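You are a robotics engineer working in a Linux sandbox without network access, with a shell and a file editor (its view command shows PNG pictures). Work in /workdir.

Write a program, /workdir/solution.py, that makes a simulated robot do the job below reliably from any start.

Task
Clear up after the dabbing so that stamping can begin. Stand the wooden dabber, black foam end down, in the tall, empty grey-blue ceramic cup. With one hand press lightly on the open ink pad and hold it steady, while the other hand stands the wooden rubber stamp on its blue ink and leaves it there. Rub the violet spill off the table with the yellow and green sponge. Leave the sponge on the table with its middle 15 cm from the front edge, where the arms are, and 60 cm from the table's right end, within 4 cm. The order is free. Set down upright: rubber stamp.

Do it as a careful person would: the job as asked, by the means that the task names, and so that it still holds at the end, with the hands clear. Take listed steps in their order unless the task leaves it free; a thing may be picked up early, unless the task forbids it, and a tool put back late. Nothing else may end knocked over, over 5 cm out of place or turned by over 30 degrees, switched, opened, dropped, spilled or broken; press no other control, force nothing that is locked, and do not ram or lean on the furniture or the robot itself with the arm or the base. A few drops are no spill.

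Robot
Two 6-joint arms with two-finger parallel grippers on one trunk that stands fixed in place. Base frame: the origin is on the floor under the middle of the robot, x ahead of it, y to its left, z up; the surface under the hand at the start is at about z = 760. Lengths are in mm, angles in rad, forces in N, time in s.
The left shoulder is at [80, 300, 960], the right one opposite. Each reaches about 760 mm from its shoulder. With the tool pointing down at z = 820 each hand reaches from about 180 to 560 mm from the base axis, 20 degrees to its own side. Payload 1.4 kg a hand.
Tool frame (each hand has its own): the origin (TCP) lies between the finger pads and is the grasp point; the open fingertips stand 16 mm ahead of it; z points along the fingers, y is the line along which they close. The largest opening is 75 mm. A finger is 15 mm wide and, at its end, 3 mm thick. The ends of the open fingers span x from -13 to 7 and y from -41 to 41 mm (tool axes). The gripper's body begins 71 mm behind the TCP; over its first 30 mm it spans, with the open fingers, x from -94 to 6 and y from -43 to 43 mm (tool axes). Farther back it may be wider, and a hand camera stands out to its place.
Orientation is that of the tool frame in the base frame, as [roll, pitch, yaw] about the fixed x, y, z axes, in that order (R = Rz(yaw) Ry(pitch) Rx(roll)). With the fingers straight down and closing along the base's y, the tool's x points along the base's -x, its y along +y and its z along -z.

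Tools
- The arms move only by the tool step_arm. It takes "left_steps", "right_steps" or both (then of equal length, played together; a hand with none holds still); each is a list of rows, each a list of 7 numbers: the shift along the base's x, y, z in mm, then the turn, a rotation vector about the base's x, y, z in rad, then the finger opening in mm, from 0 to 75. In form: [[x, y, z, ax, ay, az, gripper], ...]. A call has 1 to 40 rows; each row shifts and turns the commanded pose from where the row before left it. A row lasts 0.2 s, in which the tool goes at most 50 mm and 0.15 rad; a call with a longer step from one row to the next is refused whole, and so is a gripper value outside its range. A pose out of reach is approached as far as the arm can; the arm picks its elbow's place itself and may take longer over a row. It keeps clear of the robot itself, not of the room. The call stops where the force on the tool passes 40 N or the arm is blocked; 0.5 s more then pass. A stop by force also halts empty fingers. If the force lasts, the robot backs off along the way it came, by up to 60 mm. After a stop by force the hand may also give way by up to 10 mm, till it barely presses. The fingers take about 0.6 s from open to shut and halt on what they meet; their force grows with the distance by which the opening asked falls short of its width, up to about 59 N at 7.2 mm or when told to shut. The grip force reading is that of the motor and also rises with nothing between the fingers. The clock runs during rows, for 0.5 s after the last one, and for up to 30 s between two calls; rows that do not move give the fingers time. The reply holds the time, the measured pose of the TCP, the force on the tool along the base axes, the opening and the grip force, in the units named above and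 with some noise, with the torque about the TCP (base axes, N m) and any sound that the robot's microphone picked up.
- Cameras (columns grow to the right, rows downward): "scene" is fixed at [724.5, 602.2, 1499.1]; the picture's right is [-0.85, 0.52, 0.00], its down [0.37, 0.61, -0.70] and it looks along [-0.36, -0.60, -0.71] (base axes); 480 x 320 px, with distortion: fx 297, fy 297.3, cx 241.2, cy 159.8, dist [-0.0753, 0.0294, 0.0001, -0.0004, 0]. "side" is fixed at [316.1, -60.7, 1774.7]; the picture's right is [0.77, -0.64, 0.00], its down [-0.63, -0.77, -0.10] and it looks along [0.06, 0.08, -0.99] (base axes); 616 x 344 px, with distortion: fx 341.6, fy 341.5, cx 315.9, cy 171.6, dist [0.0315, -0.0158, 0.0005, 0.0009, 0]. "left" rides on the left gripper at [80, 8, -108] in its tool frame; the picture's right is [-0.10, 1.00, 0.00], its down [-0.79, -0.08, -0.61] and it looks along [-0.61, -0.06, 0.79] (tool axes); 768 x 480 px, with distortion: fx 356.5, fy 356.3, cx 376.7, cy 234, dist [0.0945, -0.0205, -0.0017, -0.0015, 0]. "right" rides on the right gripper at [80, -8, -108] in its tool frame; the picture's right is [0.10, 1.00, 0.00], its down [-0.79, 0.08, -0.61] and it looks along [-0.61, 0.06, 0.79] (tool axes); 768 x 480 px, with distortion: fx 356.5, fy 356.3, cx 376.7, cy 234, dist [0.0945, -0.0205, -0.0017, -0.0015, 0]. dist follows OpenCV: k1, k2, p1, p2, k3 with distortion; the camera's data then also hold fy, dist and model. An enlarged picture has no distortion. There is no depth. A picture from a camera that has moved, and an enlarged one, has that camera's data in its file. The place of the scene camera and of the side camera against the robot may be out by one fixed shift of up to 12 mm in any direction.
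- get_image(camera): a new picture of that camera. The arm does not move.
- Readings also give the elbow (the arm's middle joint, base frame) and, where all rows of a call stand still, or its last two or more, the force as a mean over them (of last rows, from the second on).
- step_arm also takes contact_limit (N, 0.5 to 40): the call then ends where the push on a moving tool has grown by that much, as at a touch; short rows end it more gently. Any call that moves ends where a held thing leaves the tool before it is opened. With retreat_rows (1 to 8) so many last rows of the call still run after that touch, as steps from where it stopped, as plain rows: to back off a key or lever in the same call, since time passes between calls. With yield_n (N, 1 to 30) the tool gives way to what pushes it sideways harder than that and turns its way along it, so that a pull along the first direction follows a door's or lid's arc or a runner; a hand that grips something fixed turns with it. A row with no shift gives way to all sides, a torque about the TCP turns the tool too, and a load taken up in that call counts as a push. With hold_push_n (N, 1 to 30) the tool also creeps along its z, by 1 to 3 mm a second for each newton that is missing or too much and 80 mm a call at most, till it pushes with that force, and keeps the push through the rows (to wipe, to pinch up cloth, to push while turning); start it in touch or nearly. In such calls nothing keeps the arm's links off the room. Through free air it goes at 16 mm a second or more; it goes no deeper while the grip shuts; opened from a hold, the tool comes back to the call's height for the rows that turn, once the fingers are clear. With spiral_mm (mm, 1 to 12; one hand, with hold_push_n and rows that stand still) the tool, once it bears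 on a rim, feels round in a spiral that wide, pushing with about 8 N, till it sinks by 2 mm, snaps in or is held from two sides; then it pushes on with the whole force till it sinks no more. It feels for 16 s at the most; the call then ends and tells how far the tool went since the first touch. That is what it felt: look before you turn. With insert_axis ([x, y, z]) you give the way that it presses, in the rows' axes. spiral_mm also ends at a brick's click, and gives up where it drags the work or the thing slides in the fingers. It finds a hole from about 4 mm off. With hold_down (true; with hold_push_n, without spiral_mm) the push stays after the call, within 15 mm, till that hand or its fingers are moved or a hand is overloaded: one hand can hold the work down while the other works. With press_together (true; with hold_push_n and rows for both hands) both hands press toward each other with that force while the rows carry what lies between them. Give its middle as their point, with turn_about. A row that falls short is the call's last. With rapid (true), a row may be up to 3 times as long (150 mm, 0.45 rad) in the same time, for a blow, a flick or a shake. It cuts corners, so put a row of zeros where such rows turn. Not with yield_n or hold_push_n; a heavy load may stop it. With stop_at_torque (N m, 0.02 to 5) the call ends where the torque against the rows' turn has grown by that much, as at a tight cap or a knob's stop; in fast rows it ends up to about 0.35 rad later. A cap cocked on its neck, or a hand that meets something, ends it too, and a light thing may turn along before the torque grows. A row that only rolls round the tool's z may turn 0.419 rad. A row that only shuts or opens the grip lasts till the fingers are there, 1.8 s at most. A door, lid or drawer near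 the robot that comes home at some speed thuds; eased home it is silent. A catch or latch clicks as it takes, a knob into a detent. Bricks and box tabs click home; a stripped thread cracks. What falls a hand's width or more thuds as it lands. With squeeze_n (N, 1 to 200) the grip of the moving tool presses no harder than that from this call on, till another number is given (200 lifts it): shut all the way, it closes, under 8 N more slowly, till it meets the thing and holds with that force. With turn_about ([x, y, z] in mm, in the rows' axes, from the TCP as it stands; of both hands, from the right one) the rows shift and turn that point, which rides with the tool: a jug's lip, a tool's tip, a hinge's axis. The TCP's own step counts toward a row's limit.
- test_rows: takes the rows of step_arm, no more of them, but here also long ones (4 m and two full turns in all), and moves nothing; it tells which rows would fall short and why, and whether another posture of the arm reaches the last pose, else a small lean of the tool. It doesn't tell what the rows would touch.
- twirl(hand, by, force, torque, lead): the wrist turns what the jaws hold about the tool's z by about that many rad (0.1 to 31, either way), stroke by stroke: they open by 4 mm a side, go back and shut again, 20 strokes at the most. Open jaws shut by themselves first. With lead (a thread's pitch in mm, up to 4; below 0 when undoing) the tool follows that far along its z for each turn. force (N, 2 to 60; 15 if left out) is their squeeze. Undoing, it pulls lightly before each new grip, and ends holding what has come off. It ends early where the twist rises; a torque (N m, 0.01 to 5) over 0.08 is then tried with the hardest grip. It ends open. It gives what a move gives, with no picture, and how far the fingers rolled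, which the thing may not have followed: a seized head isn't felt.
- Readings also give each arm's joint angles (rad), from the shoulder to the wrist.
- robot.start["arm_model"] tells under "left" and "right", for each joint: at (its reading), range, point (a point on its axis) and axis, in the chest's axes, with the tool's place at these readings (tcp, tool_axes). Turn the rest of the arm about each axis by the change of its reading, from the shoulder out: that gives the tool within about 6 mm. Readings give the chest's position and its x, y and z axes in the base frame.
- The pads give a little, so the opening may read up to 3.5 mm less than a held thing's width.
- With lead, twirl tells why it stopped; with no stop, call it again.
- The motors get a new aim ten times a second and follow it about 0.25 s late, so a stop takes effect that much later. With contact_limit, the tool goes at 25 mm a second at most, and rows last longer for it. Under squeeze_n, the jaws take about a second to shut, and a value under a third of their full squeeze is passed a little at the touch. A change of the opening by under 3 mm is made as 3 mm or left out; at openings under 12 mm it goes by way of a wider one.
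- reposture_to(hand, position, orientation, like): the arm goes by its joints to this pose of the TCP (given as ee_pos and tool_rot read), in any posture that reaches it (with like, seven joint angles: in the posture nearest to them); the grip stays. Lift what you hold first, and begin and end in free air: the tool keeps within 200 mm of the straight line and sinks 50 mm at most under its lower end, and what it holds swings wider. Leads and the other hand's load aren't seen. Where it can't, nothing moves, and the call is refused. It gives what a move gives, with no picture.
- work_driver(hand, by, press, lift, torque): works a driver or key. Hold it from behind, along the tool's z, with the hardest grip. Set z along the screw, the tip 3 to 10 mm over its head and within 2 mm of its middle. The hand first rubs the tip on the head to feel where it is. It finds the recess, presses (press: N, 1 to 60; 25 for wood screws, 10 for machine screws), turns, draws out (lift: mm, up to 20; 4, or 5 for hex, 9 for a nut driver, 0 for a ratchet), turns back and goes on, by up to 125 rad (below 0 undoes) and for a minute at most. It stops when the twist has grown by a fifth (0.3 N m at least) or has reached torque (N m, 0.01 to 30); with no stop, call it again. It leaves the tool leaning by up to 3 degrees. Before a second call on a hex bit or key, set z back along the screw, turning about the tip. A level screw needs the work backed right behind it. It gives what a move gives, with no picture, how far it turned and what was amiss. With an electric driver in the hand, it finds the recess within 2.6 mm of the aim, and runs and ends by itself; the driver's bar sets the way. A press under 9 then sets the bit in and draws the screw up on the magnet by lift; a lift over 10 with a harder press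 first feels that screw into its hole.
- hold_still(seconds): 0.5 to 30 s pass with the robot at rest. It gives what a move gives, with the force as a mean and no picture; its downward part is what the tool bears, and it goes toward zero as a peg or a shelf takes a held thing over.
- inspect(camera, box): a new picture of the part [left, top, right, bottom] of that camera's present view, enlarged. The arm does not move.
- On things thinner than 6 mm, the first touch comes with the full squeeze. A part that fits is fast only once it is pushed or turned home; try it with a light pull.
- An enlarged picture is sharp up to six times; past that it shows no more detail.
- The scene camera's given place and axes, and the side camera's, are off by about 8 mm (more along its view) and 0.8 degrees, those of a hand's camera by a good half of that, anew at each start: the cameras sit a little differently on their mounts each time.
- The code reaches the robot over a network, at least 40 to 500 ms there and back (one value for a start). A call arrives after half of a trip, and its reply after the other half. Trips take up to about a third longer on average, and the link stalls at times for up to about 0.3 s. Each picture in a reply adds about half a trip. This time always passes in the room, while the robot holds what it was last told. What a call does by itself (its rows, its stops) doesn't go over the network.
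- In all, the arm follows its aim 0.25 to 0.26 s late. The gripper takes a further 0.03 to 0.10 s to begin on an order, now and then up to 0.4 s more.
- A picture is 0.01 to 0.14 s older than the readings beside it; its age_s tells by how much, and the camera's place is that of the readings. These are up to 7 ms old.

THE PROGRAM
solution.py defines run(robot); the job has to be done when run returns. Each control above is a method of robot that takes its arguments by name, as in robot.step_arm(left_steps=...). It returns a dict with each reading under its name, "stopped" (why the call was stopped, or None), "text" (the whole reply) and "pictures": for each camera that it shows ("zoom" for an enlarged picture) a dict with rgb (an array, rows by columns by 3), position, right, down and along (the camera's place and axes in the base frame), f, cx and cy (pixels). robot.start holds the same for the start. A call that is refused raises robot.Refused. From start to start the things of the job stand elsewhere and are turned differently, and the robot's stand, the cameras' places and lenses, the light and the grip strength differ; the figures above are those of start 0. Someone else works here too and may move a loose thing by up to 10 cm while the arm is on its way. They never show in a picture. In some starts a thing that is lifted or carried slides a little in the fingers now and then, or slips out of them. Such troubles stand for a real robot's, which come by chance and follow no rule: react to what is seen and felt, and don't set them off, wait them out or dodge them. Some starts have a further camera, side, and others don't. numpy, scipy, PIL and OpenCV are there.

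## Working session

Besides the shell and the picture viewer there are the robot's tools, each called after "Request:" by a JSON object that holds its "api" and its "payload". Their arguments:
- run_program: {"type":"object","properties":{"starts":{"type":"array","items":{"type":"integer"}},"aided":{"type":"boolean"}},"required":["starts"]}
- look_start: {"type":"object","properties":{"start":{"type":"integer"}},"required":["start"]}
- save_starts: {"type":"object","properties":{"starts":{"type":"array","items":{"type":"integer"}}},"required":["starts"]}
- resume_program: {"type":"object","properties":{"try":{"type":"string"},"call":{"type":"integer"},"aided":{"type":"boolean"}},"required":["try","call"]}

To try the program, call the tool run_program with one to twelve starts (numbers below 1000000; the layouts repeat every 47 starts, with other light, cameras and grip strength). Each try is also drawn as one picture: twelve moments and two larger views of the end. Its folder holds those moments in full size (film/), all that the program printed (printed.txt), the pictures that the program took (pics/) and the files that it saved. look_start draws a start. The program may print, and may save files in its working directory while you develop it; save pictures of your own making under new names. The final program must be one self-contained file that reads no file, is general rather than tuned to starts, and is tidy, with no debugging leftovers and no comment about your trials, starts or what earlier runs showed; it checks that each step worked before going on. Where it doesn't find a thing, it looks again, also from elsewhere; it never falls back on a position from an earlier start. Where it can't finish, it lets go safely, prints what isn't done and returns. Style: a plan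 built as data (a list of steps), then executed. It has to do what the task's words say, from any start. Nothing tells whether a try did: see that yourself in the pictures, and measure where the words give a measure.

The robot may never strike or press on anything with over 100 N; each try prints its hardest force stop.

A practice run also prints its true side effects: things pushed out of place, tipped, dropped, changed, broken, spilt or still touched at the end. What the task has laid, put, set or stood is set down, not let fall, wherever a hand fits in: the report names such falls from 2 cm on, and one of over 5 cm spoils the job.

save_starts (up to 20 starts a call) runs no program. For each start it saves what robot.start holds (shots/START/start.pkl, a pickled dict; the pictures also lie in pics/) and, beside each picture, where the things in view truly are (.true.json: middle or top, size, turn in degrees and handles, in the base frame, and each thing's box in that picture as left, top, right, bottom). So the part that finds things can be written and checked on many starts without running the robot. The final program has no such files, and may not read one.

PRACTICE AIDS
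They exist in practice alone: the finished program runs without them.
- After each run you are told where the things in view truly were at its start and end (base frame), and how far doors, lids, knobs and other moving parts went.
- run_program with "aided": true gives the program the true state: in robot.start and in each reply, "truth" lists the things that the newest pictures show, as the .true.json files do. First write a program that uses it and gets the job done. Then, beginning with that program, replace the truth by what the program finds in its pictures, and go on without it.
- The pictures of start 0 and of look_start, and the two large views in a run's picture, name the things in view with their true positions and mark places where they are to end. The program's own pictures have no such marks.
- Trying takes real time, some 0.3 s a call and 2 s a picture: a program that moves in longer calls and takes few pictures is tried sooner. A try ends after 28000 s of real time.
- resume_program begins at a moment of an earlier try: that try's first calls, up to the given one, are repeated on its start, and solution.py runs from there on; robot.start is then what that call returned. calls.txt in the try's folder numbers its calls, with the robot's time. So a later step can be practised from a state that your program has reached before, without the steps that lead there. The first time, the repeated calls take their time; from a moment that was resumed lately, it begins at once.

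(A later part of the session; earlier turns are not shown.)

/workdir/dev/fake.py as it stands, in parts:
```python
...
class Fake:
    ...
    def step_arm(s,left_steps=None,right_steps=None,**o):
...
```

View /workdir/dev/v.png

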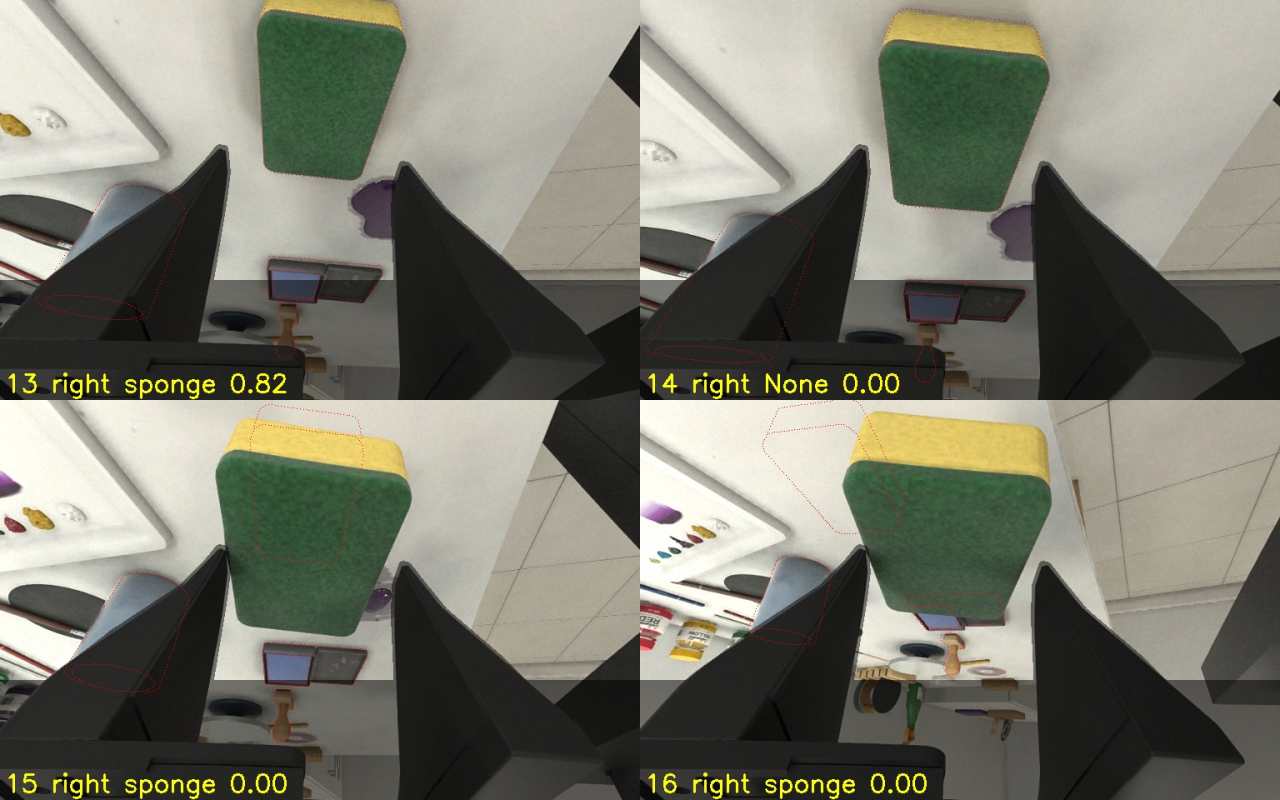

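```bash
cd /workdir/dev; cat p7_job.py
```

```text
from p6_handle import *


# ---------------------------------------------------------------- the job

FROM_FRONT, FROM_RIGHT = 150.0, 600.0
PRESS, RUB = 3.0, 1.0
SPONGE_GAP = 10.0
# Where a fingertip may press the pad, and how much each place is disliked: in the lid, else at the case's corners.
PRESS_POINTS = ([([x, y, 2.0], 0.002 * abs(x) + 0.003 * abs(y - 38)) for x in (-32, 0, 32) for y in (25, 38, 50)]
                + [([x, y, 16.0], 0.45) for x in (-46, 46) for y in (-63, -9)])
# Strokes across the blot, then a loop round it, and a wider one for what the wet strokes have pushed out.
LOOP = np.array([(1, -1, 0), (1, 0, 0), (1, 1, 0), (0, 1, 0), (-1, 1, 0), (-1, 0, 0), (-1, -1, 0), (0, -1, 0)])
RUB_PATTERN = np.vstack([np.outer([0, 0.4, -0.4, 0.7, -0.7], [0, 1, 0]),
                         0.7 * LOOP, 1.15 * LOOP, 1.15 * LOOP[:2], [0, 0, 0]])
CUP_MOUTH = turned((27, CUP_RIM))


class Job:
    """The steps of the job, and the check of each."""

    def __init__(self, robot):
        self.belief = Belief()
        self.arms = Arms(robot, self.belief)
        self.eyes = Eyes(robot, self.belief, self.arms)
        self.handler = Handler(self.belief, self.arms, self.eyes)
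        self.dabbing = self.presser = None
        self.spill = np.zeros((0, 3))
        self.end_seen = self.stamped = self.rubbed = self.wet_known = False

    def park(self):
        """Takes the free hands out of the way; one that is hemmed in goes last."""
        hands = sorted(set(SIDE) - set(self.arms.held), key=lambda hand: -self.arms.tool(hand).at[2])
        for hand in hands:
            with suppress(Setback):
                self.arms.park(hand)
        for hand in hands:
            self.arms.park(hand)

    # Looking over the table

    def look_over(self):
        for hand in SIDE:
            self.arms.rise(hand, max(960 - self.arms.tool(hand).at[2], 10))
        self.park()
        missing = self.eyes.survey(list(SHAPES))
        views = [self.eyes.look(hand)[0] for hand in SIDE] + [self.eyes.view(camera) for camera in self.eyes.fixed]
        length, front = find_edge(views, on_table(WORK_AREA), np.arange(-400, 100, 5.0), np.arange(-600, 600, 12.0),
                                  rad(np.arange(-60, 61, 1.0)))
        if missing or length < 150:
            raise Setback(f"not found: {missing or 'the front edge'}")
        self.arms.front = front
        for seen, view in enumerate(chain(views, self.eyes.scan()), 1):
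            self.spill = self.handler.blot = max(self.spill, find_spill(view, self.strip()), key=len)
            if seen >= len(views) and len(self.spill) > 100:
                break
        self.park()

    def strip(self):
        return patch(self.arms.front, np.arange(0, 300, 3.0), np.arange(-450, 450, 3.0))

    def all_found(self):
        return len(self.spill) > 0

    # The dabber

    def stand_dabber(self):
        into_cup = Target(lambda: all_round(self.belief.things["cup"].at + CUP_FLOOR * UP, 10), "cup", 115)
        self.dabbing = self.handler.pick("dabber", self.handler.leaving("dabber", into_cup), list(SIDE))
        self.handler.set_down(self.dabbing, into_cup)

    def wood_in_cup(self, view):
        """The area of wood that a view shows in the cup's mouth."""
        cup, inside = self.belief.things["cup"], np.zeros(view.open.shape, np.uint8)
        cv2.fillConvexPoly(inside, cv2.convexHull(view.project(cup(CUP_MOUTH)).astype(np.int32)), 1)
        return (view.colour("wood") * inside * view.open).sum() / view.scale(cup.at + CUP_RIM * UP) ** 2

    def dabber_in_cup(self):
        """Looks into the cup for the dabber's handle, from several sides if need be."""
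        belief, hand, tried = self.belief, self.dabbing, []
        if hand is None or "dabber" not in self.arms.standing():
            return False
        if norm((belief.middle("dabber") - belief.middle("cup"))[:2]) < 40:
            belief.lost.add("dabber")
        for _ in range(3):
            cup = belief.things["cup"](shape_points("cup", 12))
            tried.append(self.eyes.lookout(hand, cup, avoid=tried, but=["cup", "dabber"], steep=0.8))
            self.arms.travel(hand, tried[-1])
            area = self.wood_in_cup(self.eyes.look(hand, "cup")[0])
            self.note("wood in cup", area)
            if area > 25:
                del belief.things["dabber"]
                return True
        if "dabber" in belief.lost:
            belief.lose("dabber", belief.things["dabber"])
        return False

    def note(self, *what):
        pass

    # The stamp

    def onto_ink(self, other=None):
        return Target(lambda: self.belief.things["pad"] * all_round(INK, 180), "pad", other=other)

    def pressings(self, hand):
        """Poses in which a hand's shut fingers can press the pad, how easily, and how much each is disliked."""
        degrees = np.meshgrid(range(-60, 61, 10), range(0, 73, 6), (-85, -60, 0, 60, 85))
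        heading, tilt, roll = rad(degrees).reshape(3, -1)
        pad, tools, dislike = self.belief.things["pad"], [], []
        for point, cost in PRESS_POINTS:
            turns = aimed(bearing(pad(point) - arm_base(hand)) + heading, tilt, roll)
            lowest = FINGERTIP[np.argmin(turns[:, 2] @ FINGERTIP.T, axis=1)]
            tools.append(Pose(pad(point) - (turns @ lowest[..., None])[..., 0], turns))
            dislike.append(cost + 0.1 * np.abs(tilt - rad(30)) + 0.03 * np.abs(roll))
        tools, dislike, stamp = Pose.row(tools), np.concatenate(dislike), pad(INK + shape_points("stamp", 120))
        stamp = stamp, np.full(len(stamp), -15.0)
        ease = np.minimum(*(self.arms.ease(hand, tools.shifted(up * UP), 0, ["pad"], stamp, ["stamp"])
                            for up in (-3, 30)))
        best = np.argsort(np.where(ease > 0, dislike - ease, 9))[:min(np.count_nonzero(ease), 2000)]
        best = best[::1 + len(best) // 500]
        return tools[best], ease[best], dislike[best]

    def stampings(self, hand):
        """Good poses in which a hand leaves the stamp on the ink, each with its worth; a change of grasp costs."""
        if hand in self.arms.held:
            grasps, take, dislike = Pose.row([self.arms.held[hand][1].inverse()]), 1.0, 0.0
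        else:
            grasps, take, dislike = self.handler.takings(hand, "stamp")
        target = self.onto_ink(self.arms.balls(OTHER[hand], Pose.row([self.arms.rest(OTHER[hand])])))
        leave = self.handler.leaving("stamp", target)(hand, grasps)
        direct = np.minimum(take, leave) + (take > 0.2)
        worth = np.where(leave > 0, np.maximum(direct, leave + 0.4) - dislike - 1, -9).ravel()
        order = np.argsort(-worth)[:np.count_nonzero(worth > max(worth.max() - 0.6, -2))]
        return [(worth[k], pairs(target.poses(), grasps)[k]) for k in order[::1 + len(order) // 24]]

    def plan_press(self, hand):
        """The best way for a hand to press the pad while the other one stamps: (score, pose)."""
        presses, alone, dislike = self.pressings(hand)
        choice = (-9.0, None)
        for worth, tool in self.stampings(OTHER[hand]) if len(presses) else ():
            stamper = self.arms.balls(OTHER[hand], Pose.row([tool, tool.shifted(45 * UP), backed_off(tool)]), 60)
            ease = np.minimum(alone, self.arms.ease(hand, presses, 0, ["pad"], stamper, ["stamp"]))
            score = np.where(ease > 0, 2 * np.minimum(ease, 0.4) + 0.6 * ease - dislike + worth, -9)
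            if score.max() > choice[0]:
                choice = (score.max(), presses[np.argmax(score)])
                self.eased = ease[np.argmax(score)]
        self.note("press", hand, choice[0], choice[1] is not None and self.eased, choice[1] is not None and self.belief.things["pad"].inverse()(choice[1].at))
        return choice

    def pressing_arm(self, press):
        if press is None:
            raise Setback("the pad cannot be held while the stamp is stood on it")
        return self.arms.balls(self.presser, Pose.row([press]), 0)

    def take_stamp(self):
        """Takes the stamp with the hand and the grasp that leave the other hand room to press the pad."""
        self.stamped = False
        self.park()
        self.eyes.find("stamp")
        self.park()
        plans = {hand: self.plan_press(hand) for hand in SIDE}
        self.presser = max(plans, key=lambda hand: plans[hand][0])
        target = self.onto_ink(self.pressing_arm(plans[self.presser][1]))
        self.eyes.look(self.handler.pick("stamp", self.handler.leaving("stamp", target), [OTHER[self.presser]]))

    def hold_pad(self):
        arms, things, hand = self.arms, self.belief.things, self.presser
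        arms.opening[hand] = 0.0
        for _ in range(4):
            press = self.plan_press(hand)[1]
            arms.give_way(OTHER[hand], self.pressing_arm(press))
            on_pad = things["pad"].inverse() * press
            self.eyes.locate(hand, "pad", press.shifted(40 * UP))
            if norm((things["pad"] * on_pad).at - press.at) < 15:
                arms.travel(hand, (things["pad"] * on_pad).shifted(30 * UP), 4.0)
                if self.eyes.unmoved(hand, "pad"):
                    arms.bear_on(hand, things["pad"] * on_pad, PRESS, 30, hold_down=True)
                    self.belief.put("pad", things["pad"], 5)
                    self.note("pressed", arms.tool(hand).at - (things["pad"] * on_pad).at)
                    return self.check_hold()
        raise Setback("the pad does not stay where it was seen")

    def check_hold(self):
        """Objects unless the pressing fingers are on the pad, at its height, and push."""
        tool, push = self.arms.tool(self.presser), self.arms.readings[self.presser + "_ft_force"][2]
        x, y, _ = self.belief.things["pad"].inverse()(min(tool(FINGERTIP), key=lambda tip: tip[2]))
        self.note("hold", x, y, tip_height(tool), self.arms.readings[self.presser + "_ft_force"])
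        at_height = 6 < tip_height(tool) < 28 if y < 0 else tip_height(tool) < 14
        if abs(x) > 60 or abs(y) > 76 or not at_height or push < 2:
            raise Setback("the pad is not held")

    def stand_stamp(self):
        self.handler.set_down(OTHER[self.presser], self.onto_ink(), self.check_hold)
        self.stamped = True

    def release_pad(self):
        self.arms.park(OTHER[self.presser])
        self.arms.lift_off(self.presser)

    def stamp_on_ink(self):
        if not self.stamped:
            return False
        self.park()
        self.eyes.locate(OTHER[self.presser], "stamp")
        self.eyes.unmoved(OTHER[self.presser], "pad")
        stamp = self.belief.things["pad"].inverse() * self.belief.things["stamp"]
        foot = stamp(slab(58, 28, 0, 0, 2)) - INK
        self.note("stamp", stamp.at - INK, np.degrees(stamp.yaw))
        return stamp.turn[2, 2] > 0.95 and (np.abs(foot[:, :2]) < [49, 30]).all()

    # The table's corner

    def find_end(self, view, near, span):
        """Looks for the table's right end near a place along the front edge: (length seen, place, point on it)."""
        front, depth = self.arms.front, 200 if view.camera in SIDE else 450
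        length, end = find_edge([view], front * Pose([0, near, 0], spin(UP * np.pi / 2)), np.arange(-span, span, 3.0),
                                np.arange(-depth, -10, 6.0), rad(np.arange(-6, 7, 1.0)))
        point = end([0, -70, 0])
        self.note("end", view.camera, length, point)
        return length, front.inverse()(point)[1], point

    def follow_edge(self, near, looks):
        """Takes the right hand's camera along the front edge till it has seen the end twice: (place, its views)."""
        tried, views = [], []
        self.arms.opening["right"] = 75.0
        while len(tried) < looks and len(views) < 2:
            points = patch(self.arms.front, [30, 90], [near - 20, near + 20]).reshape(-1, 3)
            tried.append(self.eyes.lookout("right", points, avoid=tried[len(tried) - len(views):], steep=0.9))
            self.arms.travel("right", tried[-1])
            view = self.eyes.look("right")[0]
            length, place, _ = self.find_end(view, near, 350)
            if length > 35 and abs(place - near) < 60:
                views.append(view)
            else:
                near, views = place if length > 35 else near - 150, []
        return near, views

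    def take_in_end(self, views, near):
        """Adds what some views show of the end to the belief; a short piece in a fixed camera's counts little."""
        for view in views:
            self.belief.correct(view)
            length, _, point = self.find_end(view, near, 80)
            if length > (35 if view.camera in SIDE else 90):
                self.belief.sight_end(view, self.arms.front, point, 5 if view.camera in SIDE else 3 + 1200 / length)
                self.end_seen = True

    def measure_corner(self):
        """Measures the front edge anew, and the right end with the right hand's camera and the fixed ones."""
        arms = self.arms
        self.park()
        fixed = [self.eyes.view(camera) for camera in self.eyes.fixed]
        length, front = find_edge(fixed, arms.front, np.arange(-60, 60, 2.0), np.arange(-800, 600, 10.0),
                                  rad(np.arange(-4, 4, 0.2)))
        arms.front = front if length > 300 else arms.front
        self.note("front", length, arms.front.at, np.degrees(arms.front.yaw))
        guess = arms.front.inverse()(arm_base("right"))[1] - 520
        length, place = max(self.find_end(view, guess, 220)[:2] for view in fixed)
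        if length > 140:
            self.take_in_end(fixed, place)
            self.take_in_end(self.follow_edge(place, 2)[1], place)
        else:
            place, close = self.follow_edge(guess, 7)
            if close:
                self.take_in_end(close + fixed, place)
        self.note("corner", self.end_seen and (arms.front([0, self.belief.end, 0]), self.sponge_goal()), self.belief.doubt("end"))

    def corner_known(self):
        return self.end_seen

    # The spill

    def see_spill(self, hands):
        """Looks round the spill's place with the fixed cameras and some hands; gives its violet and its dark points."""
        self.park()
        middle = on_table(self.spill.mean(0))
        area = patch(middle, np.arange(-120, 121, 2.0), np.arange(-120, 121, 2.0))
        inside = cdist(area.reshape(-1, 3), self.spill[::4]).min(1).reshape(area.shape[:2]) < 70
        inside &= self.arms.front.inverse()(area)[..., 0] > 20
        found, spread = [], patch(middle, [-60, 0, 60], [-60, 0, 60]).reshape(-1, 3)

        def examine(view):
            for name, pose in self.arms.standing().items():
                hide(view, SHAPES[name], pose, int(8 * view.scale(pose.at)) + 1)
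            found.append(find_stains(view, area))
            self.note("stains", view.camera, [int(4 * marks.sum()) for marks in found[-1]])
            self.picture(view, area, found[-1])

        for camera in self.eyes.fixed:
            examine(self.eyes.zoom(self.eyes.view(camera), middle.at))
        for hand in hands:
            self.arms.opening[hand] = 75.0
            with suppress(Setback):
                self.arms.travel(hand, self.eyes.lookout(hand, spread))
                examine(self.eyes.look(hand)[0])
            self.arms.park(hand)
        violet, dark, seen = np.sum(found, 0)
        for name, pose in self.arms.standing().items():
            dark *= distance_to(name, pose, area + 5 * UP) > 15
        return area[(violet > 0) & inside], area[(dark >= np.maximum(0.6 * seen, 2)) & inside]

    def picture(self, *what):
        pass

    def measure_spill(self):
        if not len(self.spill):
            raise Setback("the spill was not found")
        if not self.wet_known:
            violet = self.see_spill([min(SIDE, key=lambda hand: norm(arm_base(hand) - self.spill[0]))])[0]
            self.handler.blot = np.vstack([self.handler.blot, violet])

    def kept_off(self, places, turn):
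        """Places for the sponge, each shifted as far as it takes to keep off the other things."""
        rim = patch(Pose(6 * UP, turn), np.linspace(-47, 47, 9), np.linspace(-32, 32, 7)).reshape(-1, 3)
        probes = np.array([[0, 0, 0], [4, 0, 0], [0, 4, 0], [-4, 0, 0], [0, -4, 0]])[:, None, None]
        for name, pose in self.arms.standing(["sponge"]).items():
            for _ in range(12):
                gaps = distance_to(name, pose, places[:, None] + rim + probes)
                lack = (SPONGE_GAP - gaps[0].min(1)).clip(0, 10)
                if lack.max() < 0.5:
                    break
                crowding = np.exp(-gaps / 6).sum(2)
                away = -(crowding[1:, :, None] * probes[1:, 0]).sum(0)
                places = places + away * (lack / (norm(away, axis=1) + 1e-12))[:, None]
        return places

    def rubbing(self, yaw):
        """The sponge's poses from the middle of the blot outward and round its rim, and round what is in the way."""
        frame = on_table(self.handler.blot.mean(0), yaw)
        local = frame.inverse()(self.handler.blot)
        low, high = local.min(0), local.max(0)
        corners = frame((low + high) / 2 + RUB_PATTERN * np.maximum((high - low) / 2 - [20, 5, 0], [15, 25, 0]))
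        corners = self.kept_off(corners, frame.turn)
        straight = np.vstack([corners[:1], *np.linspace(corners[:-1], corners[1:], 4, axis=1)[:, 1:]])
        places = self.kept_off(straight, frame.turn)
        return Pose(places[(np.arange(len(places)) % 3 == 0) | (norm(places - straight, axis=1) > 3)], frame.turn)

    def rubbings(self, hand, grasps):
        """Ways to rub the blot, and a table of how well each goes with each grasp."""
        ways = [self.rubbing(rad(yaw)) for yaw in range(0, 360, 15)]
        table = []
        for way in ways:
            stops = way[np.argmax(way.at @ level(rad(np.arange(0, 360, 45))).T, axis=0)] * self.handler.face("sponge")
            ease = self.arms.ease(hand, pairs(stops, grasps), 45, list(SHAPES)).reshape(len(stops), -1).min(0)
            inside = (np.abs(way.inverse()(self.handler.blot[::5])[..., :2]) < [40, 26]).all(-1).any(0)
            table.append(ease * ramp(inside.mean(), 0.6, 1.0))
        return ways, np.array(table)

    def rub_spill(self):
        arms = self.arms
        hand = self.handler.pick("sponge", lambda hand, grasps: self.rubbings(hand, grasps)[1], list(SIDE))
        self.eyes.look(hand)
        grasp = arms.held[hand][1].inverse()
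        ways, table = self.rubbings(hand, Pose.row([grasp]))
        self.note("rub", table.ravel())
        if table.max() <= 0:
            raise Setback("the spill is out of reach")
        way = ways[np.argmax(table[:, 0])] * self.handler.face("sponge") * grasp
        arms.travel(hand, way[0].shifted(40 * UP), 6.0)
        arms.bear_on(hand, way[0], RUB, 35)
        self.rubbed = True
        arms.drag(hand, way.at, RUB)
        arms.lift_off(hand)

    def spill_gone(self):
        if not self.rubbed:
            return False
        violet, dark = self.see_spill(SIDE)
        self.wet_known = len(violet) > 2 or len(dark) > 14
        self.note("left", len(violet), len(dark))
        if self.wet_known:
            self.handler.blot = np.vstack([violet, dark])
        return not self.wet_known

    # The sponge

    def sponge_goal(self):
        return self.arms.front([FROM_FRONT, self.belief.end + FROM_RIGHT, 0])

    def sponge_off(self):
        """Whether the sponge has yet to be set down at its place."""
        return ("sponge" not in self.arms.standing(self.arms.dropped)
                or norm((self.belief.middle("sponge") - self.sponge_goal())[:2]) > 15)

    def leave_sponge(self):
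        if not self.end_seen:
            raise Setback("the sponge's place is not known")
        if self.sponge_off():
            place = Target(lambda: all_round(self.sponge_goal(), 15) * self.handler.face("sponge"))
            self.handler.bring("sponge", place, list(SIDE))

    def sponge_in_place(self):
        if not self.end_seen or self.sponge_off():
            return False
        self.eyes.locate("right", "sponge")
        self.note("sponge", self.belief.middle("sponge") - self.sponge_goal(), self.sponge_goal(), self.belief.doubt("end"))
        return not self.sponge_off()

    # When a step goes wrong

    def recover(self):
        """Lifts the hands, stands what they hold on the table and looks at everything anew."""
        arms = self.arms
        for hand in sorted(SIDE, key=lambda hand: -arms.tool(hand).at[2]):
            with suppress(*TROUBLES):
                if hand in arms.pressing:
                    arms.lift_off(hand)
                elif arms.tool(hand).at[2] < TABLE_Z + 130:
                    arms.rise(hand, 50)
        for action in (self.park, self.look_again, self.empty_hands, self.park):
            with suppress(*TROUBLES):
                action()

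    def look_again(self):
        self.eyes.survey(list(self.arms.standing()), scan=False)

    def empty_hands(self):
        for hand in list(self.arms.held):
            self.handler.put_aside(hand)

    def let_go(self):
        """Lowers whatever is still held onto what lies below it, and takes the hands away."""
        for hand in list(self.arms.held):
            with suppress(*TROUBLES):
                for _ in range(3):
                    self.arms.touch_down(hand, 1.5, 25)
                self.handler.release(hand, self.arms.tool(hand))
        with suppress(*TROUBLES):
            self.park()


# ---------------------------------------------------------------- the plan

Step = namedtuple("Step", "title actions check tries")

LOOK = Step("find the things", [Job.look_over], Job.all_found, 3)
DABBER = Step("stand the dabber in the cup", [Job.stand_dabber], Job.dabber_in_cup, 5)
STAMP = Step("stand the stamp on the held pad", [Job.take_stamp, Job.hold_pad, Job.stand_stamp, Job.release_pad],
             Job.stamp_on_ink, 5)
CORNER = Step("measure the table's right front corner", [Job.measure_corner], Job.corner_known, 2)
SPILL = Step("rub the spill off", [Job.measure_spill, Job.rub_spill, Job.leave_sponge], Job.spill_gone, 5)
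SPONGE = Step("leave the sponge at its place", [Job.leave_sponge], Job.sponge_in_place, 4)
PLAN = [LOOK, DABBER, CORNER, SPILL, STAMP, SPONGE]


def went_well(job, title, actions):
    """Runs some actions or a check; after a setback, brings the arms to a safe state."""
    try:
        return [action(job) for action in actions][-1]
    except TROUBLES as trouble:
        print(f"{title}: {trouble}")
        job.note("SETBACK", repr(trouble))
        job.recover()
        return False


def carry_out(job, step):
    """Works at a step till its check is passed; one that is already done is only checked."""
    job.note("STEP", step.title)
    for _ in range(step.tries):
        if went_well(job, step.title, [step.check]):
            return True
        job.note("TRY")
        went_well(job, step.title, step.actions)
    return went_well(job, step.title, [step.check])


def run(robot):
    job = Job(Robot(robot))
    done = {step.title: False for step in PLAN}
    for step in PLAN:
        done[step.title] = carry_out(job, step)
        if job.arms.front is None:
            break
    job.let_go()
    for title in done:
        if not done[title]:
            print("not done:", title)
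```

```bash
cd /workdir/dev; cat p5_eyes.py; cat exp_rel.py; cat devsol.py
```

```text
from p4_rig import *


# ---------------------------------------------------------------- looking

WORK_AREA = np.array([500.0, 0.0, TABLE_Z])
# Where the left hand goes to look over the table, the right one opposite: x, y, heading and tilt.
SCAN = [(300, 100, -40, 0), (450, 80, -20, 15), (450, 330, 0, 15), (280, 400, 30, 0)]
ALIKE = [{"dabber", "stamp"}, {"cup", "pad"}]


class Eyes:
    """The cameras: they keep the belief up to date."""

    def __init__(self, robot, belief, arms):
        self.robot, self.belief, self.arms = robot, belief, arms
        pictures = robot.start["pictures"]
        self.fixed = [camera for camera in ("scene", "side") if camera in pictures]
        self.mount = {hand: measure_mount(View(hand, pictures[hand]), arms.reading(hand), arms.width(hand))
                      for hand in SIDE}
        self.looked_from = {hand: arms.reading(hand) for hand in SIDE}

    def prepared(self, view):
        """Corrects a view's camera, and marks what the arms cover."""
        self.belief.correct(view)
        for hand in SIDE:
            if hand != view.camera:
                for middle, radius in zip(*self.arms.balls(hand)):
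                    if (middle - view.eye.at) @ view.eye.turn[:, 2] > 50:
                        cv2.circle(view.open, np.round(view.project(middle)).astype(int).tolist(),
                                   int((radius + 4) * view.scale(middle)), 0.0, -1)
        return view

    def view(self, camera):
        view = View(camera, self.robot.get_image(camera=camera)["pictures"][camera])
        if camera in SIDE:
            tool, before = self.arms.reading(camera), self.looked_from[camera]
            self.belief.moved(camera, min(1.5, 0.05 + norm(tool.at - before.at) / 300
                                          + norm(spin_between(tool.turn, before.turn)) / 0.8))
            self.looked_from[camera] = tool
            view.eye, view.carrier, view.mount = tool * self.mount[camera], tool, self.mount[camera]
            hide(view, finger_parts(self.arms.width(camera)), tool)
            view.open[int(0.7 * view.size[1]):] = 0
        return self.prepared(view)

    def zoom(self, whole, point):
        half = max(110 * whole.scale(point), 20)
        middle = np.clip(whole.project(point), half, whole.size - half)
        reply = self.robot.inspect(camera=whole.camera, box=[int(b) for b in (*(middle - half), *(middle + half))])
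        return self.prepared(View(whole.camera, reply["pictures"]["zoom"], whole.white))

    def sight(self, view, name):
        """Looks for a thing at its expected place, leaving out where others cover it or blend with it."""
        whole, away = view.open.copy(), norm(self.belief.middle(name) - view.eye.at)
        for other, pose in self.arms.standing([name, *self.belief.lost]).items():
            offset = self.belief.middle(other) - view.eye.at
            covers = other != "pad" and norm(offset) < away
            if offset @ view.eye.turn[:, 2] > 60 and (covers or {name, other} in ALIKE):
                hide(view, SHAPES[other], pose, 2)
        seen = self.belief.sight(view, name)
        view.open = whole
        return seen

    def support(self, point):
        """How high the pad, if it lies there, holds up a thing."""
        x, y, _ = self.belief.things["pad"].inverse()(point)
        return 0.0 if abs(x) > 55 or abs(y) > 72 else INK[2] if y < 0 else LID_HEIGHT

    def clashes(self, name):
        """Whether a thing would stand inside another one."""
        points = self.belief.things[name](shape_points(name)) + 6 * UP
        others = self.arms.standing([name, *self.belief.lost])
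        return any((distance_to(other, pose, points) < -3).mean() > 0.1 for other, pose in others.items())

    def search(self, view, name, around, radius, rests, enlarge=False):
        """Searches a view for a thing whose place is not known; tells how well it was seen."""
        for overlap, pose in candidates(view, name, around, radius, rests, 3):
            if overlap < 0.3:
                break
            middle = pose(MIDDLE[name])
            if name not in ("pad", "cup") and "pad" in self.belief.things:
                nearer = (view.eye.at - middle) / (view.eye.at - middle)[2]
                pose = pose.shifted(nearer * self.support(middle + nearer * INK[2]))
            closer = self.zoom(view, middle) if enlarge else view
            before = deepcopy(self.belief)
            self.belief.put(name, pose, 25)
            seen = self.sight(closer, name)
            if seen and not self.clashes(name):
                return seen
            self.belief.restore(before)
            self.belief.correct(view)
        return 0.0

    def scan(self):
        """Views of the whole table from the free hands, taken one by one as they are asked for."""
        for hand in [hand for hand in SIDE if hand not in self.arms.held]:
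            for x, y, heading, tilt in SCAN:
                self.arms.travel(hand, Pose([x, y * SIDE[hand], 970], aimed(rad(heading) * SIDE[hand], rad(tilt))), 25)
                yield self.look(hand)[0]
            self.arms.park(hand)

    def survey(self, names, scan=True):
        """Finds things with the fixed cameras, else with those of the hands; gives those that were not found."""
        missing = list(names)
        for whole in chain(map(self.view, self.fixed), self.scan() if scan else ()):
            fixed = whole.camera in self.fixed
            for name in names if fixed else list(missing):
                known = name in self.belief.things
                found = known and name not in self.belief.lost and self.sight(whole, name)
                if not found and name in missing:
                    found = self.search(whole, name, WORK_AREA, 560, RESTS[name][:None if known else 1], fixed)
                if found and name in missing:
                    missing.remove(name)
                self.belief.correct(whole)
            if not missing and whole.camera not in self.fixed[:-1]:
                break
        return missing

    def check_load(self, view):
        """Measures how a thing sits in the fingers, and marks what it covers."""
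        hand = view.camera
        name, grip = self.arms.held[hand]
        parts, tool = SHAPES[name], self.arms.tool(hand)
        pose = tool * grip
        effect = np.kron(np.eye(2), tool.turn)
        effect[:3, 3:] = np.cross(tool.turn.T, pose(MIDDLE[name]) - tool.at).T
        loose = effect @ np.diag([3, 1, 3, 0.04, 0.2, 0.04]) ** 2 @ effect.T + np.diag([0.5, 0.5, 4] + [0.01] * 3) ** 2
        along = np.append(pose(MIDDLE[name]) - view.eye.at, np.zeros(3)) * 0.05
        apparent = loose + np.outer(along, along)
        fits = []
        for swing in (0, -0.25, 0.25):
            start = pose.swung(tool.turn[:, 1] * swing, tool.at)
            change, _, fit = fit_outline(view, parts, start, apparent, reaches=(24, 16, 10, 6, 4, 3, 3))
            change = loose @ np.linalg.solve(apparent, change)
            fits.append((agreement(view, parts, fit)[0] - 0.1 * abs(swing),
                         start.swung(change[3:], start(MIDDLE[name])).shifted(change[:3])))
        score, pose = max(fits, key=lambda item: item[0])
        self.last_load = score, pose
        if score > np.clip(agreement(view, parts, tool * grip)[0] + 0.15, 0.6, 0.8):
            self.arms.held[hand] = name, tool.inverse() * pose
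        hide(view, parts, tool * self.arms.held[hand][1])

    def look(self, hand, name=None):
        """Takes in all that a hand's camera shows; gives the view and how well it shows the named thing."""
        view, seen = self.view(hand), 0.0
        if hand in self.arms.held:
            self.check_load(view)
        for other, pose in self.arms.standing([name, *self.belief.lost]).items():
            offset = self.belief.middle(other) - view.eye.at
            ahead = norm(offset) < 520 and offset @ view.eye.turn[:, 2] > 80
            if ahead and agreement(view, SHAPES[other], pose)[1] > 0.6:
                self.sight(view, other)
        if name:
            around = on_table(self.belief.middle(name)).at
            seen = (self.sight(view, name) or self.search(view, name, around, 145, RESTS[name][:1])
                    or self.search(view, name, around, 145, RESTS[name][1:]))
        return view, seen

    def unmoved(self, hand, name):
        """Looks once more with a hand's camera, else with the fixed ones: is a thing still where it was?"""
        before, views = self.belief.middle(name), []
        for view in chain([self.look(hand)[0]], map(self.view, self.fixed)):
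            if self.sight(view, name):
                break
            views.append(view)
        else:
            for view in reversed(views):
                if self.search(view, name, on_table(before).at, 145, RESTS[name], view.camera != hand):
                    break
        return norm(self.belief.middle(name) - before) < 15

    def lookout(self, hand, points, near=None, avoid=(), but=(), steep=0.6):
        """A pose from which a hand's camera sees some points well, if possible close to another pose."""
        middle, mount = points.mean(0), self.mount[hand]
        toward = bearing(middle - arm_base(hand))
        turns = [aimed(toward + rad(heading), rad(tilt))
                 for heading in range(-60, 61, 20) for tilt in range(-10, 61, 12)]
        if near is not None:
            turns += [near.turn @ spin([0, rad(less), 0]) for less in (0, 10, 20, 30)]
        sights = np.array([away * spin([-rad(side), 0, 0]) @ spin([0, -rad(up), 0]) @ UP
                           for away in (170, 215, 265, 320) for side in (-20, 0, 20) for up in (13, 20, 26)])
        turns = np.array(turns)[:, None]
        tools = Pose.row([Pose(middle - (turns @ (sights + mount.at)[..., None])[..., 0], turns)])
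        local = tools.inverse()(points) - mount.at
        up, side = np.arctan2(-local[..., 0], local[..., 2]), np.arctan2(local[..., 1], local[..., 2])
        shown = ramp(up, rad(3), rad(8)) * ramp(up, rad(40), rad(30)) * ramp(np.abs(side), rad(42), rad(34))
        low = tools.at[:, 2] < TABLE_Z + 70
        ease = np.where((shown.mean(1) > 0.4) & ~low, 1.0, 0.0)
        ease[ease > 0] = self.arms.ease(hand, tools[ease > 0], self.arms.opening[hand])
        if not ease.any():
            raise Setback(f"the {hand} hand cannot get a view")
        tools, shown, ease = tools[ease > 0], shown[ease > 0], ease[ease > 0]
        eyes = tools(mount.at)
        rays = points[:, None] + (eyes[:, None, None] - points[:, None]) * np.linspace(0.05, 0.7, 9)[:, None]
        gaps = [distance_to(name, pose, rays) for name, pose in self.arms.standing(but).items()]
        if hand in self.arms.held:
            name, grip = self.arms.held[hand]
            gaps.append(distance_to(name, grip, (rays - tools.at[:, None, None]) @ tools.turn[:, None]))
        gaps.append(ball_gap(rays.reshape(-1, 1, 3), np.zeros(1), self.arms.balls(OTHER[hand])).reshape(rays.shape[:3]))
        shown = shown * ramp(np.min(gaps, (0, 3)), 2, 12)
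        for name, pose in self.arms.standing([*but, "pad"]).items():
            shown *= 0.7 + 0.3 * ramp(distance_to(name, pose, 2 * points[:, None] - rays).min(2), 2, 12)
        away = norm(eyes - middle, axis=1)
        from_above = ramp((eyes[:, 2] - middle[2]) / away, steep - 0.4, steep)
        score = 3 * shown.mean(1) + 3 * np.sqrt(ease) + 1.5 * from_above - away / 400
        if near is not None:
            score -= 0.7 * norm(spin_between(tools.turn, near.turn), axis=1) + norm(tools.at - near.at, axis=1) / 300
        for pose in avoid:
            score -= ramp(norm(eyes - pose(mount.at), axis=1), 160, 40)
        return tools[int(np.argmax(score))]

    def locate(self, hand, name, near=None):
        """Brings a hand's camera to a thing and measures its place, from several sides if need be."""
        tried = []
        for attempt in range(4):
            before = self.belief.middle(name)
            points = self.belief.things[name](shape_points(name, 12))
            tried.append(self.lookout(hand, points, None if attempt > 1 else near, tried, [name]))
            self.arms.travel(hand, tried[-1])
            seen = self.look(hand, name)[1]
            shift = self.belief.middle(name) - before
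            if seen and norm(shift) > 45:
                tried, near = [], None if near is None else near.shifted(shift)
            elif seen > 0.4:
                return
            elif attempt > 0:
                self.arms.park(hand)
                self.survey([name], scan=attempt > 1)
        raise Setback(f"the {name} is not seen")

    def find(self, name):
        """Makes sure that a thing's place is known."""
        if name in self.belief.lost and self.survey([name], scan=False):
            place = self.belief.middle(name)
            self.locate(min(SIDE, key=lambda hand: norm(place - arm_base(hand))), name)
import numpy as np, cv2
def sp(r):
    for t in r.get('truth',[]):
        if 'sponge' in t.get('name',''): return np.round(t['centre']).tolist(),np.round(t['corners'])[:,:2].tolist(),t['top_z']
def run(robot):
    n=[0]
    def show(tag,r):
        p=robot.get_image(camera='right'); n[0]+=1; r=dict(r,truth=p.get('truth',[]))
        cv2.imwrite('e%02d.jpg'%n[0],p['pictures']['right']['rgb'][:,:,::-1])
        print(tag,np.round(r['right_ee_pos'],1),np.round(r['right_tool_rot'],2),r['right_grip_width'],sp(r))
    show('start',robot.start)
    show('open',robot.step_arm(right_steps=[[0]*6+[w] for w in (38,50,63,75)]))
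    show('rise',robot.step_arm(right_steps=[[0,0,10,0,0,0,75]]*4))
    for k in range(3): show('rise2',robot.step_arm(right_steps=[[2.2,.7,7.6,0,0,0,75]]))
import sys; sys.path.insert(0,'/workdir/dev')
import p7_job, traceback
from p7_job import *
import devlog
def run(robot):
    robot=devlog.Spy(robot,globals()); devlog.attach(globals(),robot)
    Job.note=lambda s,*a: (setattr(robot,'job',s),robot.say('NOTE',*a))
    if 'plan' in robot.cfg: p7_job.PLAN[:]=[getattr(p7_job,n) for n in robot.cfg['plan']]
    try: p7_job.run(robot)
    except Exception as e:
        robot.say(traceback.format_exc()); print('CRASH',repr(e)[:150],traceback.extract_tb(e.__traceback__)[-1][:3])
```

```bash
cd /workdir; cat > solution.py <<'EOF'
import numpy as np, cv2
def sp(r):
    for t in r.get('truth',[]):
        if 'sponge' in t.get('name',''): return np.round(t['centre'],1).tolist(),t['top_z']
def run(robot):
    n=[0]
    def show(tag,r):
        p=robot.get_image(camera='right'); n[0]+=1; r=dict(r,truth=p.get('truth',[]))
        cv2.imwrite('e%02d.jpg'%n[0],p['pictures']['right']['rgb'][:,:,::-1])
        print(tag,np.round(r['right_ee_pos'],1),np.round(r['right_tool_rot'],2),r['right_grip_width'],np.round(r['right_ft_force'],1),sp(r))
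    show('start',robot.start)
    z=robot.inspect(camera='right',box=[220,120,340,240]); cv2.imwrite('z.jpg',z['pictures']['zoom']['rgb'][:,:,::-1])
    for k in range(6): show('down',robot.step_arm(right_steps=[[0.25,0.85,-5,0,0,0,75]]*2))
    show('side',robot.step_arm(right_steps=[[2,0,0,0,0,0,75]]*2))
    for k in range(6): show('up',robot.step_arm(right_steps=[[0.3,0,5,0,0,0,75]]*2))
EOF
cat dev/p2_arm.py | sed -n 1,400p | grep -n "def sinking" -A22; grep -n "def give" -A14 dev/p2_arm.py
```

```text
84:def sinking(hand, tool):
85-    """The shift, 1 mm deep, to command for a push straight down: the soft joints give way aslant."""
86-    way = give(hand, tool)[2]
87-    return -way / way[2]
88-
89-
90-def joint_slack(joints):
91-    return np.minimum(joints - JOINT_LOW, JOINT_HIGH - joints).min(1)
92-
93-
94-# ---------------------------------------------------------------- keeping clear
95-
96-@lru_cache(maxsize=None)
97-def gripper_balls(opening):
98-    """Balls (x, y, z, radius in the tool frame) that fill the gripper; the fingertips come first."""
99-    sections = [(13.5, (4.5, -3), 1.2, 2.5), (3, (3.5, -5, -13), 2, 3.5), (-12, (2, -12, -26), 4, 5),
100-                (-28, (-2, -20, -42), 7, 9), (-46, (-6, -30, -55, -78), 11, 13),
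101-                (-62, (-8, -32, -56, -80), 13, 14)]
102-    balls = [(x, sign * (opening / 2 + out), z, radius)
103-             for z, xs, out, radius in sections for x in xs for sign in (-1, 1)]
104-    balls += [(x, y, -74, 17) for x in (-10, -44, -78) for y in (-27, 0, 27)]
105-    balls += [(-44, 0, z, 33) for z in (-105, -135, -170)] + [(-80, 0, -98, 20)]
106-    balls += [(x, 0, -116, 8) for x in (5, 25, 45, 62)] + [(85, 0, -114, 22)]
78:def give(hand, tool):
79-    """How the soft joints let the tool give way to a force, up to a factor."""
80-    levers = leverage(hand, tool)[:3]
81-    return (levers * SOFTNESS) @ levers.T
82-
83-
84-def sinking(hand, tool):
85-    """The shift, 1 mm deep, to command for a push straight down: the soft joints give way aslant."""
86-    way = give(hand, tool)[2]
87-    return -way / way[2]
88-
89-
90-def joint_slack(joints):
91-    return np.minimum(joints - JOINT_LOW, JOINT_HIGH - joints).min(1)
92-
```

Request:
{"api": "resume_program", "payload": {"try": "044_start300075", "call": 70, "aided": true}}

```text
start 300075: the program ran to its end; ended at 107 s after 28 calls; force stops 0; side effects: none; picture: runs/045_start300075/film.png
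truly, at the start (base frame, mm): varnish dabber middle [422.0, 251.0, 810.0], turned -128.0 degrees; brush pot middle [626.0, -92.0, 807.0], turned -6.0 degrees; rubber stamp middle [579.0, 226.0, 799.0], turned -101.0 degrees; ink pad middle [498.0, 101.0, 768.0], turned 72.0 degrees; ink pad top [533.0, 90.0, 774.0], turned 72.0 degrees; sponge middle [440.0, -193.0, 776.0]; craft table top [688.0, -50.0, 760.0], turned -90.0 degrees; yellow wide brush middle [660.0, 409.0, 765.0], turned 3.0 degrees; turntable plate middle [700.0, 280.0, 801.0], turned to -0.0 degrees (shut 0.0, open 360.0); paint rag middle [637.0, -466.0, 761.0], its own corners [[556.0, -399.0, 761.0], [575.0, -546.0, 763.0], [717.0, -531.0, 767.0], [704.0, -386.0, 762.0]], 100% lying open; paint palette middle [694.0, -247.0, 765.0], turned -89.0 degrees; painting turntable middle [700.0, 280.0, 776.0], turned -90.0 degrees; old silver disc middle [640.0, 530.0, 761.0], turned -78.0 degrees; yellow wide brush bristles middle [753.0, 414.0, 766.0], turned to 0.3 degrees (shut 0.0, open 65.0); rinse jar middle [770.0, -415.0, 805.0], turned -90.0 degrees; half-painted disc middle [746.0, -69.0, 761.0], turned 12.0 degrees
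truly, at the end (base frame, mm): varnish dabber middle [634.0, -90.0, 816.0], turned -140.0 degrees; brush pot middle [627.0, -95.0, 807.0], turned -3.0 degrees; rubber stamp middle [579.0, 226.0, 799.0], turned -101.0 degrees; ink pad middle [498.0, 101.0, 768.0], turned 72.0 degrees; ink pad top [533.0, 90.0, 774.0], turned 72.0 degrees; sponge middle [445.0, -194.0, 776.0]; craft table top [688.0, -50.0, 760.0], turned -90.0 degrees; paint palette middle [694.0, -247.0, 765.0], turned -89.0 degrees; half-painted disc middle [746.0, -69.0, 761.0], turned 12.0 degrees; paint rag middle [637.0, -466.0, 761.0], its own corners [[556.0, -399.0, 761.0], [575.0, -546.0, 763.0], [717.0, -531.0, 767.0], [704.0, -386.0, 762.0]], 100% lying open; brown flat brush bristles middle [745.0, -18.0, 766.0], turned to 0.2 degrees (shut 0.0, open 65.0); brown flat brush middle [790.0, -92.0, 765.0], turned 121.0 degrees; rinse jar middle [770.0, -415.0, 805.0], turned -90.0 degrees
truly, parts that move: turntable plate turns from 0 (shut) to 360 (open) degrees: -0 at the start, -0 to -0 on the way, -0 at the end; yellow wide brush bristles turns from 0 (shut) to 65 (open) degrees: 0.3 at the start, 0.3 to 0.3 on the way, 0.3 at the end; brown flat brush bristles turns from 0 (shut) to 65 (open) degrees: 0.2 at the start, 0.2 to 0.2 on the way, 0.2 at the end
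start [ 430.5 -201.7  837.1] [ 3.14  0.27 -1.91] 74.5 [ 3.1  0.9 -2.7] ([436.0, -199.0, 806.0], 822.0)
down [ 435.  -200.4  836. ] [-3.13  0.28 -1.91] 74.5 [-1.2  0.1  1.7] ([442.0, -196.0, 806.0], 823.0)
down [ 437.6 -199.   829.1] [-3.12  0.28 -1.91] 74.5 [-0.1  0.2  1.8] ([445.0, -195.0, 799.0], 816.0)
down [ 438.5 -198.1  820.7] [-3.12  0.28 -1.9 ] 74.5 [-0.8  0.   1.1] ([446.0, -195.0, 791.0], 808.0)
down [ 439.  -197.3  809.3] [-3.12  0.28 -1.9 ] 74.5 [-0.3 -0.7  1.4] ([447.0, -195.0, 780.0], 796.0)
down [ 441.6 -195.6  800.7] [-3.12  0.29 -1.9 ] 74.5 [-0.5 -0.8  1.8] ([448.0, -195.0, 778.0], 796.0)
down [ 440.1 -194.2  790.2] [-3.12  0.29 -1.9 ] 74.5 [-1.3 -0.5  3.4] ([447.0, -194.0, 776.0], 792.0)
side [ 439.9 -195.1  787.1] [-3.13  0.28 -1.91] 74.5 [-5.4 -1.1  1. ] ([447.0, -194.0, 776.0], 792.0)
up [ 438.5 -194.5  790.6] [-3.14  0.27 -1.91] 74.5 [-1.   0.  -1.6] ([445.0, -194.0, 776.0], 792.0)
up [ 438.2 -194.1  796.8] [ 3.14  0.27 -1.91] 74.5 [-0.8  0.1 -2.8] ([445.0, -194.0, 776.0], 792.0)
up [ 440.  -193.9  808. ] [ 3.14  0.27 -1.91] 74.5 [ 1.7 -0.1 -3. ] ([445.0, -194.0, 776.0], 792.0)
up [ 440.8 -194.2  817.9] [ 3.14  0.27 -1.91] 74.5 [-0.2  0.5 -3.6] ([445.0, -194.0, 776.0], 792.0)
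up [ 439.8 -194.7  826.8] [ 3.14  0.27 -1.91] 74.5 [-0.1 -0.6 -1.7] ([445.0, -194.0, 776.0], 792.0)
up [ 440.7 -194.2  836.7] [ 3.14  0.27 -1.91] 74.5 [-0.2 -0.4 -2.3] ([445.0, -194.0, 776.0], 792.0)
```

```bash
cd /workdir/runs/045_start300075; python3 -c "
import cv2,numpy as np
ims=[cv2.resize(cv2.imread(f),(576,360)) for f in ['z.jpg','e01.jpg','e05.jpg','e06.jpg','e07.jpg','e10.jpg']]
ims[0]=np.zeros((360,576,3),np.uint8); ims[0][:,:360]=cv2.resize(cv2.imread('z.jpg'),(360,360))
cv2.imwrite('/workdir/dev/v.png',np.vstack([np.hstack(ims[:3]),np.hstack(ims[3:])]))"
```

```text
(no output)
```

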